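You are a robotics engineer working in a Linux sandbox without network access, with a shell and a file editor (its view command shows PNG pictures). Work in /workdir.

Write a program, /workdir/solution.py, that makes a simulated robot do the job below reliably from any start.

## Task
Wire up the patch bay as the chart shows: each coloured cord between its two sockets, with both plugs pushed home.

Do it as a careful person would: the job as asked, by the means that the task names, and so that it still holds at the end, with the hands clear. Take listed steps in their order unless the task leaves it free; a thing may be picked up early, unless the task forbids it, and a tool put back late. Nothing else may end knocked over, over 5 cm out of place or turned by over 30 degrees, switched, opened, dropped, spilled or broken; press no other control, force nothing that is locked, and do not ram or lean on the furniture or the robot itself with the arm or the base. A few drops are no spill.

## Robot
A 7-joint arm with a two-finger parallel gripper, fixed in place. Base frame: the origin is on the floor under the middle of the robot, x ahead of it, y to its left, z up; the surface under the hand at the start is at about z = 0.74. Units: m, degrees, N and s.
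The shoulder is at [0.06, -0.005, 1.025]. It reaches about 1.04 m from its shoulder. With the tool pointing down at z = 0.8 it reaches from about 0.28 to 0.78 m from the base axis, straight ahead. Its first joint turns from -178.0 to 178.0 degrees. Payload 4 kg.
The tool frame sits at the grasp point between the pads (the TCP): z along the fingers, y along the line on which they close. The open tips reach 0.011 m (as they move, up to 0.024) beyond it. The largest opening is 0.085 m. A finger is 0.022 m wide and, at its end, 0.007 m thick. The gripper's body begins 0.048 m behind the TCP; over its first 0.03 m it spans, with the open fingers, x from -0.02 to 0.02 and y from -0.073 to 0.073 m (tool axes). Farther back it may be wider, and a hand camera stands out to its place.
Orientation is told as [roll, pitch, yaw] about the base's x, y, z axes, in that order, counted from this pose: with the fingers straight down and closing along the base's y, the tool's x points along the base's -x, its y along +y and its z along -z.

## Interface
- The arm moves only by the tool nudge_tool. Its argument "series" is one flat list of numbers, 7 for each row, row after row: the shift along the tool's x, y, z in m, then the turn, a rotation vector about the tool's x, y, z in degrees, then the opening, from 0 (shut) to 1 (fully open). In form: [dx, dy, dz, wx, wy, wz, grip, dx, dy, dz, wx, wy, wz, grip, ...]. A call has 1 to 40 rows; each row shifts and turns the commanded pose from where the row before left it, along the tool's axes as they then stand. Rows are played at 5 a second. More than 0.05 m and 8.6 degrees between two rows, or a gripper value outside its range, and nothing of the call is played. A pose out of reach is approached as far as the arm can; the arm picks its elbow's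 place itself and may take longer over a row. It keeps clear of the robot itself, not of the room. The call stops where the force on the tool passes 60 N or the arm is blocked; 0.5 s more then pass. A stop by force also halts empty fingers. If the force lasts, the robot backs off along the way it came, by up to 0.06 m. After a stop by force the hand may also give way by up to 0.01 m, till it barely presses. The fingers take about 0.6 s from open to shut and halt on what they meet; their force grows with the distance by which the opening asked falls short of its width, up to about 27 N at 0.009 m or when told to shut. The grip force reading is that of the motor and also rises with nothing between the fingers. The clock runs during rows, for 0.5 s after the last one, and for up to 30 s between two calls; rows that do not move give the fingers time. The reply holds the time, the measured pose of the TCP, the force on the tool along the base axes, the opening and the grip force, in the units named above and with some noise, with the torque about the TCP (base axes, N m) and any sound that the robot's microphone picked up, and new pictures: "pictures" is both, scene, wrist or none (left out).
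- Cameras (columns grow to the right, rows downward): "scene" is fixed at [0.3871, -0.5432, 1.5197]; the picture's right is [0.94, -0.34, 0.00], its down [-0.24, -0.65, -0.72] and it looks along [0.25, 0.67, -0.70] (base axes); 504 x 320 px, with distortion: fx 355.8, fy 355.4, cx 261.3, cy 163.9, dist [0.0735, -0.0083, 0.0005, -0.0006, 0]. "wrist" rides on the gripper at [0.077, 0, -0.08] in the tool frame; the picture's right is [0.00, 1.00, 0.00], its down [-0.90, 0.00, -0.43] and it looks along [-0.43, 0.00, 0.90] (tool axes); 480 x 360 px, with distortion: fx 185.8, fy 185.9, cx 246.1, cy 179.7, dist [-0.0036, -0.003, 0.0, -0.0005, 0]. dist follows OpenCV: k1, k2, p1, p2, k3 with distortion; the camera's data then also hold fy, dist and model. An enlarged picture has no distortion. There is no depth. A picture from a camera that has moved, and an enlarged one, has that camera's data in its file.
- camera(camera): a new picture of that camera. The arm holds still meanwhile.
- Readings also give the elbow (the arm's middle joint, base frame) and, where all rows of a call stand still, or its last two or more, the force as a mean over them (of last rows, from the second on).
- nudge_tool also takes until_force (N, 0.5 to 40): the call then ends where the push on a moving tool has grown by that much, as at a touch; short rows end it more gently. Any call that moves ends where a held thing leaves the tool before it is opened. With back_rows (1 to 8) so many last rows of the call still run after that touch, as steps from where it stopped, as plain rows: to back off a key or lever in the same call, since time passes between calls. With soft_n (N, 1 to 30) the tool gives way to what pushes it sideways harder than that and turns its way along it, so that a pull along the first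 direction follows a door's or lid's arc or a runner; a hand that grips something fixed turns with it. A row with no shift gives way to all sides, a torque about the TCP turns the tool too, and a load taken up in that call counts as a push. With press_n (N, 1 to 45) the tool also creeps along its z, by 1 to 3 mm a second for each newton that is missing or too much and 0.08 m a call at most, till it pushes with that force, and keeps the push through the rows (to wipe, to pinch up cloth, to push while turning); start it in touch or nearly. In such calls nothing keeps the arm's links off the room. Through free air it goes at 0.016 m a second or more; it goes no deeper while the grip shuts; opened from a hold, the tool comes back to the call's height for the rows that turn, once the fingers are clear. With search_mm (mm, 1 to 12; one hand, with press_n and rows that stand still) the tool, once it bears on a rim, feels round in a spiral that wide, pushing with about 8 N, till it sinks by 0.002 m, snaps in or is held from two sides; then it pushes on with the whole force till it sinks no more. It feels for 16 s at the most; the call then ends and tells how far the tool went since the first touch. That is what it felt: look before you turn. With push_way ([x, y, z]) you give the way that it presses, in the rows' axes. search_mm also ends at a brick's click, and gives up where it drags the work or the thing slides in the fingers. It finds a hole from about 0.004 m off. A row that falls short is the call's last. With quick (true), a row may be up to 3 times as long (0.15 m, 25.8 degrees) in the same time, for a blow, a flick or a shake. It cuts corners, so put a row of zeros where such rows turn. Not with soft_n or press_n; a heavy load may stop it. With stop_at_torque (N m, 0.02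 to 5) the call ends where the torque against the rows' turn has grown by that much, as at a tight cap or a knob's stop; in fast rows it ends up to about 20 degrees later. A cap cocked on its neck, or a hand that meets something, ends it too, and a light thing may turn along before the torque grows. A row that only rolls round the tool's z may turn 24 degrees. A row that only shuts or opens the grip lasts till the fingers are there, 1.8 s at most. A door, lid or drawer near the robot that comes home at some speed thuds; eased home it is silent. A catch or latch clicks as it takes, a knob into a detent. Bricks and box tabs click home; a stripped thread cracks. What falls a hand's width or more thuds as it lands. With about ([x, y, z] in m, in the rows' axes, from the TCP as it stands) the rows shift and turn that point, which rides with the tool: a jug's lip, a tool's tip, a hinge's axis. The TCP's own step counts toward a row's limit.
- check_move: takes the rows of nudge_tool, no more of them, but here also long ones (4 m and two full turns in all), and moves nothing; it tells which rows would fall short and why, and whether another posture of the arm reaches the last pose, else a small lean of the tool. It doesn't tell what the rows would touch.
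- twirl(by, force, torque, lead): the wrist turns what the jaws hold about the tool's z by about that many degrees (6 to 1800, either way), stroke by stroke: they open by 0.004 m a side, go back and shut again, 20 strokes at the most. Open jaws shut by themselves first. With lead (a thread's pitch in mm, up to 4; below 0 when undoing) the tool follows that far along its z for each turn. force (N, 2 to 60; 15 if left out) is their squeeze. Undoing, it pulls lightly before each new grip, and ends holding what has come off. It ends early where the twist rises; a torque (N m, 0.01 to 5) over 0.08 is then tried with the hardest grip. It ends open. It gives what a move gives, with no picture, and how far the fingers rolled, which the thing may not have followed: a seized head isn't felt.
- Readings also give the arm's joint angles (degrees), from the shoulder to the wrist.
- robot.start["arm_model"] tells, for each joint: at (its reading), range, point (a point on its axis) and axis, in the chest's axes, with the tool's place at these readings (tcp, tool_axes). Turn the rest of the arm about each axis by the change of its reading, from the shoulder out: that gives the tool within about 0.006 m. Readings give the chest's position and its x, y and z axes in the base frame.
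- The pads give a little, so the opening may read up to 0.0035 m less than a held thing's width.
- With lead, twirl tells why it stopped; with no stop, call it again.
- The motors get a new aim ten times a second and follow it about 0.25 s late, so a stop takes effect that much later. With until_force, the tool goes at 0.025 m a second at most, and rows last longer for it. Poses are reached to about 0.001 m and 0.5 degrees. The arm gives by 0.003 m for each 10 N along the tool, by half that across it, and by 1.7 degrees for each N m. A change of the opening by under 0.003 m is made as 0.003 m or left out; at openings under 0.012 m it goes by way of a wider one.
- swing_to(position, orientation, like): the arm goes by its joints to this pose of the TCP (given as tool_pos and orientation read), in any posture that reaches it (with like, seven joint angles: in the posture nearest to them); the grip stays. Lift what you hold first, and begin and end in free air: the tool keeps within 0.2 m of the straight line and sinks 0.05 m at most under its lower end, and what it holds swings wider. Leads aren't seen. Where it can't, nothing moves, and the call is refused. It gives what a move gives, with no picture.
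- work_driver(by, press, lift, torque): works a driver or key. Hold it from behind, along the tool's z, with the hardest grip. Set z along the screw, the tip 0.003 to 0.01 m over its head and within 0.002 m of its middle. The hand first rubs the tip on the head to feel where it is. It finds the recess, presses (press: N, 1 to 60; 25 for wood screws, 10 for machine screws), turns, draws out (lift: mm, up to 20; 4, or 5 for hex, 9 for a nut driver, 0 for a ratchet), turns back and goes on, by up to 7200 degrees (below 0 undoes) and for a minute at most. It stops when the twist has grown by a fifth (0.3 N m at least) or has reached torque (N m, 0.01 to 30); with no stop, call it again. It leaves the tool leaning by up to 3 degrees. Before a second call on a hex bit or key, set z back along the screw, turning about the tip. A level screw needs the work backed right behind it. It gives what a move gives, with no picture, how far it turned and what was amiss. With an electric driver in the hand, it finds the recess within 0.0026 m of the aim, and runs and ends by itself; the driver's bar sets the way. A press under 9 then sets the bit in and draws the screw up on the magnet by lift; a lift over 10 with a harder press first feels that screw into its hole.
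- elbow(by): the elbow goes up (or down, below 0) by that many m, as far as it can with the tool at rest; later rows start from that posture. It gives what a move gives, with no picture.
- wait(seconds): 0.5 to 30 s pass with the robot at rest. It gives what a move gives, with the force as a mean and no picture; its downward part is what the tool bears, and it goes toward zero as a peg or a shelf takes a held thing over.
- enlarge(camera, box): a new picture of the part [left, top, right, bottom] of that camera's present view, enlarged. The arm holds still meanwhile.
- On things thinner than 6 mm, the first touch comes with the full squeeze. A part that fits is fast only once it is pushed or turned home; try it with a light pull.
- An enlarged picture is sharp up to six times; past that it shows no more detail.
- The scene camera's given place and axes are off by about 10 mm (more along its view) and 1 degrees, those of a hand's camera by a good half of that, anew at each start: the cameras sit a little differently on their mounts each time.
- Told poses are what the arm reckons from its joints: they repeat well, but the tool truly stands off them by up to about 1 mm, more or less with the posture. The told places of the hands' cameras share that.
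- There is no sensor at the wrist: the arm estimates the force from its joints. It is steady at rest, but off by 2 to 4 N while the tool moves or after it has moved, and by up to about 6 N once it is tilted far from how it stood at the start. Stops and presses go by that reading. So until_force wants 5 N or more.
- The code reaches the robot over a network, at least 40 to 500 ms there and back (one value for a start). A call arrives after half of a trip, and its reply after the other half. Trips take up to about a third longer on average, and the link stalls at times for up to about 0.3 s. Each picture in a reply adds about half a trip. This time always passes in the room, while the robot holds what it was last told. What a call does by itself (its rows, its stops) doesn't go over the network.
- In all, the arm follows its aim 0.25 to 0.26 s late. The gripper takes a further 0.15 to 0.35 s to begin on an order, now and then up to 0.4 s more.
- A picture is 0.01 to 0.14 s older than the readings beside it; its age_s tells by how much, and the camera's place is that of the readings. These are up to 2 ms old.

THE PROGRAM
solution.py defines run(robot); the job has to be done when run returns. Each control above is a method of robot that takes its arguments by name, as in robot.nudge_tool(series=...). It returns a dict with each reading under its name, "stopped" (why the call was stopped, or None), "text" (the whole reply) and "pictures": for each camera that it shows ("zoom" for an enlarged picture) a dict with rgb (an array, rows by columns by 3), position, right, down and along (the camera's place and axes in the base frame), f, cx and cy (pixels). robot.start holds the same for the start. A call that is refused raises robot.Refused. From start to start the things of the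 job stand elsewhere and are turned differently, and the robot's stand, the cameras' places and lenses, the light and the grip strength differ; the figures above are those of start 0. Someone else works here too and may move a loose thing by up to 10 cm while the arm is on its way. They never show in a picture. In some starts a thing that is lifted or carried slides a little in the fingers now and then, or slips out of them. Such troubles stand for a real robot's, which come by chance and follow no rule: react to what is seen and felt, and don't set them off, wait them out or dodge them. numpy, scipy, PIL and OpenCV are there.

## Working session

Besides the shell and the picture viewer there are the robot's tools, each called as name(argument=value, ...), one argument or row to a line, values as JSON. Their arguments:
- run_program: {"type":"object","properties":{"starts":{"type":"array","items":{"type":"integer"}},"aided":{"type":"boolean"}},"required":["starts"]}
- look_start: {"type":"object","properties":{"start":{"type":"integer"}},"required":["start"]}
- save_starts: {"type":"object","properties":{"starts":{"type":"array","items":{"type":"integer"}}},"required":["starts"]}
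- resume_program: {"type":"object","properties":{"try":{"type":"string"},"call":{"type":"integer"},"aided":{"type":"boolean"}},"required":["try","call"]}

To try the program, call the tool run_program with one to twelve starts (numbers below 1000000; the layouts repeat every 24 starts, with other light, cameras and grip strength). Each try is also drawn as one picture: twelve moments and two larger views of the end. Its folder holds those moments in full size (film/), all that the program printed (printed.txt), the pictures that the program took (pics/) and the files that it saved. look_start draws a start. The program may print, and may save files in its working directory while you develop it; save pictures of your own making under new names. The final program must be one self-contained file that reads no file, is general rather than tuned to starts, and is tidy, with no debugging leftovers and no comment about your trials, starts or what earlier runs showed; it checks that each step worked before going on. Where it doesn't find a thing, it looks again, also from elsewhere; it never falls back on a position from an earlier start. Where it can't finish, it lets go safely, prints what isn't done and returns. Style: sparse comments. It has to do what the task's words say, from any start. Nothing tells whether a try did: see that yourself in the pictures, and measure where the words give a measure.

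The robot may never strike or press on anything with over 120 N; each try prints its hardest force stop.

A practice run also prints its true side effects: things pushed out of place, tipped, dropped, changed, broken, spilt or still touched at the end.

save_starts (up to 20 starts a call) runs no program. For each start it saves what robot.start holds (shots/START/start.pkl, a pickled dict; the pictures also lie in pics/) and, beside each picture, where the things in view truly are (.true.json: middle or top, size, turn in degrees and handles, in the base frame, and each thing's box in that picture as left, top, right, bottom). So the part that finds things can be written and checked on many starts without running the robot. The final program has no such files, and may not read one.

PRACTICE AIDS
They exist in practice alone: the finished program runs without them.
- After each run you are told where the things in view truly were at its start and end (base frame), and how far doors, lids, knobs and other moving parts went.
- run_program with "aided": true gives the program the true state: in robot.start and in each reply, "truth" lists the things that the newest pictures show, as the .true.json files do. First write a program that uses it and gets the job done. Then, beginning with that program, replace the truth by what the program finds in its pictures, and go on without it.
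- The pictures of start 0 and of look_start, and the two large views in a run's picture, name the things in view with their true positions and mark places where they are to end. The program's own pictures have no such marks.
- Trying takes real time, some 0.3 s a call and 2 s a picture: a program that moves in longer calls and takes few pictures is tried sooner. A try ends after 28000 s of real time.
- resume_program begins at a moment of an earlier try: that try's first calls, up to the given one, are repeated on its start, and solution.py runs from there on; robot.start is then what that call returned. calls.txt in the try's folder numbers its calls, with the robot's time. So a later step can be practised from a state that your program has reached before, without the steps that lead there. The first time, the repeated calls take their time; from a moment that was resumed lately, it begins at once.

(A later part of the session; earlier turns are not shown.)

run_program(
  starts=[25,26,27,29,30,31,32,34,35,36,37,39],
  aided=true,
)

```text
start 25: the program ran to its end; ended at 1526 s after 723 calls; force stops 0; side effects: none; picture: runs/014_start25/film.png
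truly, at the start (base frame, m): orange patch cord middle [0.539, -0.129, 0.752]; orange jack plug middle [0.522, -0.011, 0.756], turned -179.0 degrees; orange jack plug middle [0.556, -0.011, 0.756], turned -180.0 degrees; green patch cord middle [0.539, 0.589, 0.752]; green jack plug middle [0.522, 0.471, 0.756], turned 0.0 degrees; green jack plug middle [0.556, 0.471, 0.756], turned -1.0 degrees; red patch cord middle [0.613, 0.589, 0.752]; red jack plug middle [0.596, 0.471, 0.756], turned -1.0 degrees; red jack plug middle [0.63, 0.471, 0.756], turned -180.0 degrees; white patch cord middle [0.687, 0.589, 0.752]; white jack plug middle [0.67, 0.471, 0.756], turned 0.0 degrees; white jack plug middle [0.704, 0.471, 0.756], turned -1.0 degrees; purple patch cord middle [0.761, 0.589, 0.752]; purple jack plug middle [0.744, 0.471, 0.756], turned -1.0 degrees; purple jack plug middle [0.778, 0.471, 0.756], turned -180.0 degrees; blue patch cord middle [0.613, -0.129, 0.752]
truly, at the end (base frame, m): orange patch cord middle [0.616, 0.256, 0.841]; orange jack plug middle [0.598, 0.165, 0.792], turned 145.0 degrees; orange jack plug middle [0.544, 0.317, 0.792], turned -70.0 degrees; green patch cord middle [0.559, 0.263, 0.817]; green jack plug middle [0.546, 0.203, 0.792], turned -70.0 degrees; green jack plug middle [0.597, 0.279, 0.792], turned -115.0 degrees; red patch cord middle [0.539, 0.335, 0.81]; red jack plug middle [0.545, 0.278, 0.792], turned -70.0 degrees; red jack plug middle [0.596, 0.355, 0.792], turned -178.0 degrees; white patch cord middle [0.545, 0.188, 0.816]; white jack plug middle [0.598, 0.203, 0.792], turned -152.0 degrees; white jack plug middle [0.545, 0.241, 0.797], turned 77.0 degrees; purple patch cord middle [0.526, 0.144, 0.831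]; purple jack plug middle [0.547, 0.089, 0.792], turned -81.0 degrees; purple jack plug middle [0.598, 0.127, 0.792], turned 6.0 degrees; blue patch cord middle [0.544, 0.306, 0.813]
Not done: white

start 26: the program ran to its end; ended at 1509 s after 647 calls; force stops 0; side effects: none; picture: runs/014_start26/film.png
truly, at the start (base frame, m): orange patch cord middle [0.539, -0.229, 0.752]; orange jack plug middle [0.522, -0.111, 0.756], turned -179.0 degrees; orange jack plug middle [0.556, -0.111, 0.756], turned -180.0 degrees; green patch cord middle [0.528, 0.488, 0.752]; green jack plug middle [0.526, 0.369, 0.756], turned 7.0 degrees; green jack plug middle [0.56, 0.373, 0.756], turned 6.0 degrees; red patch cord middle [0.601, 0.498, 0.752]; red jack plug middle [0.599, 0.378, 0.756], turned 7.0 degrees; red jack plug middle [0.633, 0.383, 0.756], turned -173.0 degrees; white patch cord middle [0.675, 0.507, 0.752]; white jack plug middle [0.673, 0.388, 0.756], turned 7.0 degrees; white jack plug middle [0.706, 0.392, 0.756], turned 6.0 degrees; purple patch cord middle [0.748, 0.516, 0.752]; purple jack plug middle [0.746, 0.397, 0.756], turned 7.0 degrees; purple jack plug middle [0.78, 0.401, 0.756], turned -173.0 degrees; blue patch cord middle [0.613, -0.229, 0.752]
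truly, at the end (base frame, m): orange patch cord middle [0.646, 0.156, 0.854]; orange jack plug middle [0.578, 0.22, 0.792], turned 111.0 degrees; orange jack plug middle [0.622, 0.066, 0.792], turned -143.0 degrees; green patch cord middle [0.652, 0.133, 0.828]; green jack plug middle [0.628, 0.18, 0.792], turned 109.0 degrees; green jack plug middle [0.572, 0.106, 0.792], turned -126.0 degrees; red patch cord middle [0.578, 0.244, 0.82]; red jack plug middle [0.576, 0.182, 0.792], turned -86.0 degrees; red jack plug middle [0.632, 0.255, 0.792], turned 179.0 degrees; white patch cord middle [0.571, 0.092, 0.826]; white jack plug middle [0.624, 0.103, 0.793], turned -155.0 degrees; white jack plug middle [0.574, 0.144, 0.792], turned 65.0 degrees; purple patch cord middle [0.576, 0.052, 0.831]; purple jack plug middle [0.566, -0.008, 0.792], turned -86.0 degrees; purple jack plug middle [0.62, 0.028, 0.792], turned 152.0 degrees; blue patch cord middle [0.652, 0.264, 0.813]
All cords are wired.

start 27: the program ran to its end; ended at 1480 s after 677 calls; force stops 0; side effects: none; picture: runs/014_start27/film.png
truly, at the start (base frame, m): orange patch cord middle [0.539, -0.329, 0.752]; orange jack plug middle [0.522, -0.211, 0.756], turned -179.0 degrees; orange jack plug middle [0.556, -0.211, 0.756], turned -180.0 degrees; green patch cord middle [0.539, 0.389, 0.752]; green jack plug middle [0.522, 0.271, 0.756], turned 0.0 degrees; green jack plug middle [0.556, 0.271, 0.756], turned -1.0 degrees; red patch cord middle [0.613, 0.389, 0.752]; red jack plug middle [0.596, 0.271, 0.756], turned -1.0 degrees; red jack plug middle [0.63, 0.271, 0.756], turned -180.0 degrees; white patch cord middle [0.687, 0.389, 0.752]; white jack plug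 middle [0.67, 0.271, 0.756], turned 0.0 degrees; white jack plug middle [0.704, 0.271, 0.756], turned -1.0 degrees; purple patch cord middle [0.761, 0.389, 0.752]; purple jack plug middle [0.744, 0.271, 0.756], turned -1.0 degrees; purple jack plug middle [0.778, 0.271, 0.756], turned -180.0 degrees; blue patch cord middle [0.613, -0.329, 0.752]
truly, at the end (base frame, m): orange patch cord middle [0.615, 0.056, 0.825]; orange jack plug middle [0.605, -0.03, 0.792], turned 102.0 degrees; orange jack plug middle [0.546, 0.119, 0.792], turned -75.0 degrees; green patch cord middle [0.542, 0.069, 0.816]; green jack plug middle [0.552, 0.005, 0.792], turned -80.0 degrees; green jack plug middle [0.6, 0.083, 0.792], turned 159.0 degrees; red patch cord middle [0.532, 0.124, 0.816]; red jack plug middle [0.596, 0.159, 0.792], turned -13.0 degrees; red jack plug middle [0.548, 0.081, 0.792], turned 114.0 degrees; white patch cord middle [0.549, -0.006, 0.816]; white jack plug middle [0.603, 0.007, 0.792], turned -135.0 degrees; white jack plug middle [0.549, 0.043, 0.792], turned 70.0 degrees; purple patch cord middle [0.561, -0.055, 0.828]; purple jack plug middle [0.557, -0.109, 0.792], turned -79.0 degrees; purple jack plug middle [0.607, -0.068, 0.792], turned 159.0 degrees; blue patch cord middle [0.602, 0.14, 0.818]
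All cords are wired.

start 29: the program ran to its end; ended at 1425 s after 659 calls; force stops 0; side effects: none; picture: runs/014_start29/film.png
truly, at the start (base frame, m): orange patch cord middle [0.537, -0.276, 0.752]; orange jack plug middle [0.523, -0.158, 0.756], turned 179.0 degrees; orange jack plug middle [0.557, -0.159, 0.756], turned 179.0 degrees; green patch cord middle [0.539, 0.439, 0.752]; green jack plug middle [0.522, 0.321, 0.756], turned 0.0 degrees; green jack plug middle [0.556, 0.321, 0.756], turned -1.0 degrees; red patch cord middle [0.613, 0.439, 0.752]; red jack plug middle [0.596, 0.321, 0.756], turned -1.0 degrees; red jack plug middle [0.63, 0.321, 0.756], turned -180.0 degrees; white patch cord middle [0.687, 0.439, 0.752]; white jack plug middle [0.67, 0.321, 0.756], turned 0.0 degrees; white jack plug middle [0.704, 0.321, 0.756], turned -1.0 degrees; purple patch cord middle [0.761, 0.439, 0.752]; purple jack plug middle [0.744, 0.321, 0.756], turned -1.0 degrees; purple jack plug middle [0.778, 0.321, 0.756], turned -180.0 degrees; blue patch cord middle [0.611, -0.278, 0.752]
truly, at the end (base frame, m): orange patch cord middle [0.634, 0.111, 0.854]; orange jack plug middle [0.606, 0.022, 0.792], turned 94.0 degrees; orange jack plug middle [0.564, 0.177, 0.796], turned -72.0 degrees; green patch cord middle [0.559, 0.12, 0.816]; green jack plug middle [0.613, 0.136, 0.792], turned -27.0 degrees; green jack plug middle [0.556, 0.063, 0.792], turned -127.0 degrees; red patch cord middle [0.555, 0.185, 0.814]; red jack plug middle [0.618, 0.211, 0.792], turned -17.0 degrees; red jack plug middle [0.561, 0.139, 0.792], turned 110.0 degrees; white patch cord middle [0.558, 0.05, 0.826]; white jack plug middle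 [0.608, 0.06, 0.792], turned -156.0 degrees; white jack plug middle [0.559, 0.101, 0.792], turned 109.0 degrees; purple patch cord middle [0.56, 0.004, 0.83]; purple jack plug middle [0.549, -0.051, 0.792], turned -86.0 degrees; purple jack plug middle [0.604, -0.016, 0.792], turned 153.0 degrees; blue patch cord middle [0.567, 0.161, 0.814]
All cords are wired.

start 30: the program ran to its end; ended at 1483 s after 667 calls; force stops 0; side effects: none; picture: runs/014_start30/film.png
truly, at the start (base frame, m): orange patch cord middle [0.539, -0.229, 0.752]; orange jack plug middle [0.522, -0.111, 0.756], turned -179.0 degrees; orange jack plug middle [0.556, -0.111, 0.756], turned -180.0 degrees; green patch cord middle [0.533, 0.498, 0.752]; green jack plug middle [0.525, 0.379, 0.756], turned 4.0 degrees; green jack plug middle [0.559, 0.382, 0.756], turned 4.0 degrees; red patch cord middle [0.606, 0.504, 0.752]; red jack plug middle [0.599, 0.385, 0.756], turned 4.0 degrees; red jack plug middle [0.632, 0.387, 0.756], turned -175.0 degrees; white patch cord middle [0.68, 0.509, 0.752]; white jack plug middle [0.672, 0.391, 0.756], turned 4.0 degrees; white jack plug middle [0.706, 0.393, 0.756], turned 4.0 degrees; purple patch cord middle [0.754, 0.515, 0.752]; purple jack plug middle [0.746, 0.396, 0.756], turned 4.0 degrees; purple jack plug middle [0.78, 0.399, 0.756], turned -175.0 degrees; blue patch cord middle [0.613, -0.229, 0.752]
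truly, at the end (base frame, m): orange patch cord middle [0.621, 0.165, 0.839]; orange jack plug middle [0.559, 0.233, 0.792], turned 107.0 degrees; orange jack plug middle [0.596, 0.076, 0.792], turned -132.0 degrees; green patch cord middle [0.619, 0.139, 0.809]; green jack plug middle [0.607, 0.19, 0.792], turned 15.0 degrees; green jack plug middle [0.548, 0.119, 0.792], turned -130.0 degrees; red patch cord middle [0.55, 0.251, 0.822]; red jack plug middle [0.555, 0.195, 0.792], turned -84.0 degrees; red jack plug middle [0.614, 0.265, 0.792], turned 160.0 degrees; white patch cord middle [0.545, 0.107, 0.824]; white jack plug middle [0.599, 0.114, 0.792], turned -157.0 degrees; white jack plug middle [0.551, 0.157, 0.792], turned 62.0 degrees; purple patch cord middle [0.527, 0.055, 0.828]; purple jack plug middle [0.536, 0.006, 0.792], turned -86.0 degrees; purple jack plug middle [0.592, 0.039, 0.792], turned 150.0 degrees; blue patch cord middle [0.62, 0.276, 0.803]
All cords are wired.

start 31: the program ran to its end; ended at 1655 s after 690 calls; force stops 0; side effects: none; picture: runs/014_start31/film.png
truly, at the start (base frame, m): orange patch cord middle [0.539, -0.229, 0.752]; orange jack plug middle [0.522, -0.111, 0.756], turned -179.0 degrees; orange jack plug middle [0.556, -0.111, 0.756], turned -180.0 degrees; green patch cord middle [0.539, 0.49, 0.752]; green jack plug middle [0.526, 0.372, 0.756], turned 2.0 degrees; green jack plug middle [0.56, 0.373, 0.756], turned 1.0 degrees; red patch cord middle [0.613, 0.493, 0.752]; red jack plug middle [0.6, 0.374, 0.756], turned 1.0 degrees; red jack plug middle [0.633, 0.375, 0.756], turned -178.0 degrees; white patch cord middle [0.687, 0.494, 0.752]; white jack plug middle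 [0.674, 0.376, 0.756], turned 2.0 degrees; white jack plug middle [0.708, 0.377, 0.756], turned 1.0 degrees; purple patch cord middle [0.761, 0.497, 0.752]; purple jack plug middle [0.748, 0.379, 0.756], turned 1.0 degrees; purple jack plug middle [0.781, 0.38, 0.756], turned -178.0 degrees; blue patch cord middle [0.613, -0.229, 0.752]
truly, at the end (base frame, m): orange patch cord middle [0.625, 0.158, 0.856]; orange jack plug middle [0.553, 0.215, 0.792], turned 117.0 degrees; orange jack plug middle [0.611, 0.066, 0.792], turned -125.0 degrees; green patch cord middle [0.545, 0.164, 0.818]; green jack plug middle [0.557, 0.102, 0.792], turned -79.0 degrees; green jack plug middle [0.606, 0.18, 0.792], turned 157.0 degrees; red patch cord middle [0.542, 0.229, 0.813]; red jack plug middle [0.554, 0.177, 0.792], turned -62.0 degrees; red jack plug middle [0.603, 0.255, 0.792], turned 167.0 degrees; white patch cord middle [0.557, 0.085, 0.824]; white jack plug middle [0.609, 0.103, 0.792], turned -149.0 degrees; white jack plug middle [0.556, 0.14, 0.796], turned 68.0 degrees; purple patch cord middle [0.566, 0.042, 0.83]; purple jack plug middle [0.562, -0.012, 0.792], turned -81.0 degrees; purple jack plug middle [0.612, 0.028, 0.792], turned 157.0 degrees; blue patch cord middle [0.55, 0.205, 0.813]
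pink the plug has moved
All cords are wired.

start 32: the program ran to its end; ended at 1582 s after 690 calls; force stops 0; side effects: none; picture: runs/014_start32/film.png
truly, at the start (base frame, m): orange patch cord middle [0.589, -0.229, 0.752]; orange jack plug middle [0.572, -0.111, 0.756], turned -179.0 degrees; orange jack plug middle [0.606, -0.111, 0.756], turned -180.0 degrees; green patch cord middle [0.591, 0.505, 0.752]; green jack plug middle [0.574, 0.387, 0.756], turned 0.0 degrees; green jack plug middle [0.608, 0.387, 0.756], turned -1.0 degrees; red patch cord middle [0.665, 0.505, 0.752]; red jack plug middle [0.648, 0.387, 0.756], turned -1.0 degrees; red jack plug middle [0.682, 0.387, 0.756], turned -180.0 degrees; white patch cord middle [0.739, 0.505, 0.752]; white jack plug middle [0.722, 0.387, 0.756], turned 0.0 degrees; white jack plug middle [0.756, 0.387, 0.756], turned -1.0 degrees; purple patch cord middle [0.813, 0.505, 0.752]; purple jack plug middle [0.796, 0.387, 0.756], turned -1.0 degrees; purple jack plug middle [0.83, 0.387, 0.756], turned -180.0 degrees; blue patch cord middle [0.663, -0.229, 0.752]
truly, at the end (base frame, m): orange patch cord middle [0.584, 0.134, 0.842]; orange jack plug middle [0.612, 0.223, 0.792], turned -116.0 degrees; orange jack plug middle [0.659, 0.069, 0.792], turned 10.0 degrees; green patch cord middle [0.688, 0.139, 0.824]; green jack plug middle [0.663, 0.183, 0.792], turned 109.0 degrees; green jack plug middle [0.609, 0.109, 0.792], turned -118.0 degrees; red patch cord middle [0.599, 0.235, 0.818]; red jack plug middle [0.665, 0.259, 0.792], turned -1.0 degrees; red jack plug middle [0.611, 0.185, 0.792], turned 111.0 degrees; white patch cord middle [0.608, 0.095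, 0.825]; white jack plug middle [0.66, 0.107, 0.792], turned -154.0 degrees; white jack plug middle [0.61, 0.147, 0.792], turned 66.0 degrees; purple patch cord middle [0.613, 0.046, 0.826]; purple jack plug middle [0.605, -0.005, 0.792], turned -84.0 degrees; purple jack plug middle [0.658, 0.031, 0.792], turned 154.0 degrees; blue patch cord middle [0.672, 0.227, 0.819]
purple the way was blocked
All cords are wired.

start 34: the program ran to its end; ended at 3124 s after 1370 calls; force stops 0; side effects: none; picture: runs/014_start34/film.png
truly, at the start (base frame, m): orange patch cord middle [0.541, -0.128, 0.752]; orange jack plug middle [0.524, -0.01, 0.756], turned -179.0 degrees; orange jack plug middle [0.558, -0.01, 0.756], turned -180.0 degrees; green patch cord middle [0.539, 0.589, 0.752]; green jack plug middle [0.522, 0.471, 0.756], turned 0.0 degrees; green jack plug middle [0.556, 0.471, 0.756], turned -1.0 degrees; red patch cord middle [0.613, 0.589, 0.752]; red jack plug middle [0.596, 0.471, 0.756], turned -1.0 degrees; red jack plug middle [0.63, 0.471, 0.756], turned -180.0 degrees; white patch cord middle [0.687, 0.589, 0.752]; white jack plug middle [0.67, 0.471, 0.756], turned 0.0 degrees; white jack plug middle [0.704, 0.471, 0.756], turned -1.0 degrees; purple patch cord middle [0.761, 0.589, 0.752]; purple jack plug middle [0.744, 0.471, 0.756], turned -1.0 degrees; purple jack plug middle [0.778, 0.471, 0.756], turned -180.0 degrees; blue patch cord middle [0.615, -0.128, 0.752]
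truly, at the end (base frame, m): orange patch cord middle [0.589, 0.281, 0.855]; orange jack plug middle [0.63, 0.176, 0.793], turned -111.0 degrees; orange jack plug middle [0.585, 0.33, 0.792], turned 15.0 degrees; green patch cord middle [0.588, 0.278, 0.826]; green jack plug middle [0.58, 0.216, 0.792], turned -74.0 degrees; green jack plug middle [0.635, 0.29, 0.792], turned 178.0 degrees; red patch cord middle [0.591, 0.346, 0.813]; red jack plug middle [0.583, 0.292, 0.792], turned -67.0 degrees; red jack plug middle [0.639, 0.366, 0.792], turned -149.0 degrees; white patch cord middle [0.569, 0.212, 0.821]; white jack plug middle [0.632, 0.214, 0.792], turned -127.0 degrees; white jack plug middle [0.581, 0.254, 0.792], turned 56.0 degrees; purple patch cord middle [0.583, 0.149, 0.816]; purple jack plug middle [0.575, 0.102, 0.792], turned -69.0 degrees; purple jack plug middle [0.628, 0.138, 0.792], turned -179.0 degrees; blue patch cord middle [0.596, 0.325, 0.827]
red the fingers met something beside the plug
red the fingers met something beside the plug
red the fingers met something beside the plug
red the fingers met something beside the plug
red the fingers met something beside the plug
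red the fingers met something beside the plug
white the fingers met something beside the plug
white the fingers met something beside the plug
white the fingers met something beside the plug
white the fingers met something beside the plug
white the fingers met something beside the plug
white the fingers met something beside the plug
orange the fingers closed to 0.0228 m
orange the fingers met something beside the plug
orange the fingers met something beside the plug
orange the fingers closed to 0.0272 m
orange the fingers closed to 0.0000 m
orange the fingers met something beside the plug
blue the fingers met something beside the plug
blue the fingers closed to 0.0244 m
blue the fingers closed to 0.0204 m
blue the fingers closed to 0.0196 m
blue the fingers closed to 0.0200 m
Not done: yellow

start 35: the program ran to its end; ended at 2377 s after 1369 calls; force stops 0; side effects: none; picture: runs/014_start35/film.png
truly, at the start (base frame, m): orange patch cord middle [0.589, -0.229, 0.752]; orange jack plug middle [0.572, -0.111, 0.756], turned -179.0 degrees; orange jack plug middle [0.606, -0.111, 0.756], turned -180.0 degrees; green patch cord middle [0.586, 0.494, 0.752]; green jack plug middle [0.571, 0.376, 0.756], turned 1.0 degrees; green jack plug middle [0.605, 0.376, 0.756], turned 0.0 degrees; red patch cord middle [0.659, 0.496, 0.752]; red jack plug middle [0.645, 0.377, 0.756], turned 1.0 degrees; red jack plug middle [0.679, 0.378, 0.756], turned -179.0 degrees; white patch cord middle [0.734, 0.497, 0.752]; white jack plug middle [0.719, 0.379, 0.756], turned 1.0 degrees; white jack plug middle [0.753, 0.38, 0.756], turned 0.0 degrees; purple patch cord middle [0.807, 0.499, 0.752]; purple jack plug middle [0.793, 0.381, 0.756],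 turned 1.0 degrees; purple jack plug middle [0.827, 0.381, 0.756], turned -179.0 degrees; blue patch cord middle [0.663, -0.229, 0.752]
truly, at the end (base frame, m): orange patch cord middle [0.588, 0.13, 0.842]; orange jack plug middle [0.603, 0.218, 0.792], turned -114.0 degrees; orange jack plug middle [0.659, 0.068, 0.792], turned 28.0 degrees; green patch cord middle [0.686, 0.136, 0.825]; green jack plug middle [0.656, 0.182, 0.792], turned -157.0 degrees; green jack plug middle [0.606, 0.104, 0.792], turned -129.0 degrees; red patch cord middle [0.6, 0.242, 0.825]; red jack plug middle [0.604, 0.18, 0.792], turned -81.0 degrees; red jack plug middle [0.654, 0.258, 0.792], turned -176.0 degrees; white patch cord middle [0.606, 0.09, 0.825]; white jack plug middle [0.658, 0.105, 0.792], turned -151.0 degrees; white jack plug middle [0.605, 0.142, 0.792], turned 72.0 degrees; purple patch cord middle [0.618, 0.045, 0.83]; purple jack plug middle [0.609, -0.01, 0.792], turned -81.0 degrees; purple jack plug middle [0.66, 0.03, 0.792], turned 157.0 degrees; blue patch cord middle [0.675, 0.272, 0.821]
pink the plug has moved
white no loose white plug was found
white no loose white plug was found
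white the fingers closed to 0.0000 m
white no loose white plug was found
white no loose white plug was found
white no loose white plug was found
white no loose white plug was found
white no loose white plug was found
white no loose white plug was found
white no loose white plug was found
white no loose white plug was found
white no loose white plug was found
Not done: white

start 36: the program ran to its end; ended at 1506 s after 692 calls; force stops 0; side effects: none; picture: runs/014_start36/film.png
truly, at the start (base frame, m): orange patch cord middle [0.529, -0.226, 0.752]; orange jack plug middle [0.521, -0.107, 0.756], turned 177.0 degrees; orange jack plug middle [0.555, -0.11, 0.756], turned 176.0 degrees; green patch cord middle [0.538, 0.494, 0.752]; green jack plug middle [0.525, 0.376, 0.756], turned 2.0 degrees; green jack plug middle [0.558, 0.377, 0.756], turned 1.0 degrees; red patch cord middle [0.611, 0.497, 0.752]; red jack plug middle [0.598, 0.379, 0.756], turned 2.0 degrees; red jack plug middle [0.632, 0.38, 0.756], turned -178.0 degrees; white patch cord middle [0.686, 0.5, 0.752]; white jack plug middle [0.672, 0.381, 0.756], turned 2.0 degrees; white jack plug middle [0.706, 0.383, 0.756], turned 1.0 degrees; purple patch cord middle [0.759, 0.502, 0.752]; purple jack plug middle [0.746, 0.384, 0.756], turned 1.0 degrees; purple jack plug middle [0.78, 0.385, 0.756], turned -178.0 degrees; blue patch cord middle [0.604, -0.231, 0.752]
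truly, at the end (base frame, m): orange patch cord middle [0.623, 0.167, 0.854]; orange jack plug middle [0.608, 0.075, 0.792], turned 117.0 degrees; orange jack plug middle [0.546, 0.224, 0.796], turned -72.0 degrees; green patch cord middle [0.62, 0.141, 0.81]; green jack plug middle [0.601, 0.189, 0.793], turned 70.0 degrees; green jack plug middle [0.554, 0.11, 0.792], turned -100.0 degrees; red patch cord middle [0.539, 0.236, 0.814]; red jack plug middle [0.549, 0.186, 0.792], turned -68.0 degrees; red jack plug middle [0.596, 0.265, 0.792], turned 170.0 degrees; white patch cord middle [0.556, 0.096, 0.824]; white jack plug middle [0.606, 0.113, 0.792], turned -148.0 degrees; white jack plug middle [0.551, 0.148, 0.792], turned 91.0 degrees; purple patch cord middle [0.544, 0.042, 0.828]; purple jack plug middle [0.561, -0.004, 0.792], turned -63.0 degrees; purple jack plug middle [0.61, 0.037, 0.792], turned 159.0 degrees; blue patch cord middle [0.551, 0.208, 0.814]
All cords are wired.

start 37: the program ran to its end; ended at 1558 s after 724 calls; force stops 0; side effects: none; picture: runs/014_start37/film.png
truly, at the start (base frame, m): orange patch cord middle [0.589, -0.279, 0.752]; orange jack plug middle [0.572, -0.161, 0.756], turned -179.0 degrees; orange jack plug middle [0.606, -0.161, 0.756], turned -180.0 degrees; green patch cord middle [0.589, 0.439, 0.752]; green jack plug middle [0.572, 0.321, 0.756], turned 0.0 degrees; green jack plug middle [0.606, 0.321, 0.756], turned -1.0 degrees; red patch cord middle [0.663, 0.439, 0.752]; red jack plug middle [0.646, 0.321, 0.756], turned -1.0 degrees; red jack plug middle [0.68, 0.321, 0.756], turned -180.0 degrees; white patch cord middle [0.737, 0.439, 0.752]; white jack plug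 middle [0.72, 0.321, 0.756], turned 0.0 degrees; white jack plug middle [0.754, 0.321, 0.756], turned -1.0 degrees; purple patch cord middle [0.811, 0.439, 0.752]; purple jack plug middle [0.794, 0.321, 0.756], turned -1.0 degrees; purple jack plug middle [0.828, 0.321, 0.756], turned -180.0 degrees; blue patch cord middle [0.663, -0.279, 0.752]
truly, at the end (base frame, m): orange patch cord middle [0.597, 0.085, 0.834]; orange jack plug middle [0.617, 0.173, 0.792], turned -117.0 degrees; orange jack plug middle [0.66, 0.019, 0.792], turned 7.0 degrees; green patch cord middle [0.681, 0.081, 0.808]; green jack plug middle [0.667, 0.133, 0.792], turned 66.0 degrees; green jack plug middle [0.61, 0.06, 0.792], turned -122.0 degrees; red patch cord middle [0.61, 0.196, 0.817]; red jack plug middle [0.615, 0.135, 0.792], turned -71.0 degrees; red jack plug middle [0.671, 0.208, 0.792], turned 178.0 degrees; white patch cord middle [0.609, 0.048, 0.823]; white jack plug middle [0.662, 0.057, 0.792], turned -157.0 degrees; white jack plug middle [0.613, 0.098, 0.792], turned 67.0 degrees; purple patch cord middle [0.613, -0.001, 0.83]; purple jack plug middle [0.604, -0.054, 0.792], turned -71.0 degrees; purple jack plug middle [0.658, -0.019, 0.792], turned 153.0 degrees; blue patch cord middle [0.68, 0.218, 0.809]
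All cords are wired.

start 39: the program ran to its end; ended at 1679 s after 755 calls; force stops 0; side effects: none; picture: runs/014_start39/film.png
truly, at the start (base frame, m): orange patch cord middle [0.539, -0.129, 0.752]; orange jack plug middle [0.522, -0.011, 0.756], turned -179.0 degrees; orange jack plug middle [0.556, -0.011, 0.756], turned -180.0 degrees; green patch cord middle [0.539, 0.589, 0.752]; green jack plug middle [0.522, 0.471, 0.756], turned 0.0 degrees; green jack plug middle [0.556, 0.471, 0.756], turned -1.0 degrees; red patch cord middle [0.613, 0.589, 0.752]; red jack plug middle [0.596, 0.471, 0.756], turned 0.0 degrees; red jack plug middle [0.63, 0.471, 0.756], turned -180.0 degrees; white patch cord middle [0.687, 0.589, 0.752]; white jack plug middle [0.67, 0.471, 0.756], turned 0.0 degrees; white jack plug middle [0.704, 0.471, 0.756], turned -1.0 degrees; purple patch cord middle [0.761, 0.589, 0.752]; purple jack plug middle [0.744, 0.471, 0.756], turned -1.0 degrees; purple jack plug middle [0.778, 0.471, 0.756], turned -180.0 degrees; blue patch cord middle [0.613, -0.129, 0.752]
truly, at the end (base frame, m): orange patch cord middle [0.592, 0.256, 0.825]; orange jack plug middle [0.527, 0.317, 0.799], turned 106.0 degrees; orange jack plug middle [0.584, 0.166, 0.792], turned -124.0 degrees; green patch cord middle [0.548, 0.266, 0.817]; green jack plug middle [0.531, 0.202, 0.792], turned -84.0 degrees; green jack plug middle [0.58, 0.28, 0.792], turned -111.0 degrees; red patch cord middle [0.529, 0.333, 0.81]; red jack plug middle [0.528, 0.278, 0.792], turned -68.0 degrees; red jack plug middle [0.577, 0.356, 0.792], turned -178.0 degrees; white patch cord middle [0.534, 0.188, 0.825]; white jack plug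 middle [0.583, 0.204, 0.792], turned -149.0 degrees; white jack plug middle [0.529, 0.24, 0.793], turned 113.0 degrees; purple patch cord middle [0.541, 0.143, 0.83]; purple jack plug middle [0.586, 0.128, 0.792], turned 156.0 degrees; blue patch cord middle [0.535, 0.302, 0.809]; blue jack plug middle [0.526, 0.354, 0.796], turned -89.0 degrees
Not done: orange
```

```bash
cd /workdir; ls; ls runs | tail -20; wc -l src/*.py
```

```text
ba0.py
build.sh
ed.py
kin0.py
mont.py
off.py
pics
runs
seg.py
sheet.py
shots
solution.py
src
src_012
start0
t_cal.py
t_col.py
t_fine.py
t_geo.py
t_held.py
t_map.py
t_panel.py
t_plan.py
t_sight.py
t_stand.py
t_w.py
tri.py
v
011_start0
012_start0
012_start19
012_start23
012_start4
013_start0
013_start23
013_start4
014_start25
014_start26
014_start27
014_start29
014_start30
014_start31
014_start32
014_start34
014_start35
014_start36
014_start37
014_start39
  404 src/a_core.py
  156 src/b_bay.py
   50 src/c2_held.py
  237 src/c_sight.py
  314 src/d_plan.py
   63 src/dev.py
   31 src/e1.py
   81 src/e2.py
  507 src/e_job.py
   62 src/x_base.py
   19 src/x_hook.py
   20 src/x_wing.py
 1944 total
```

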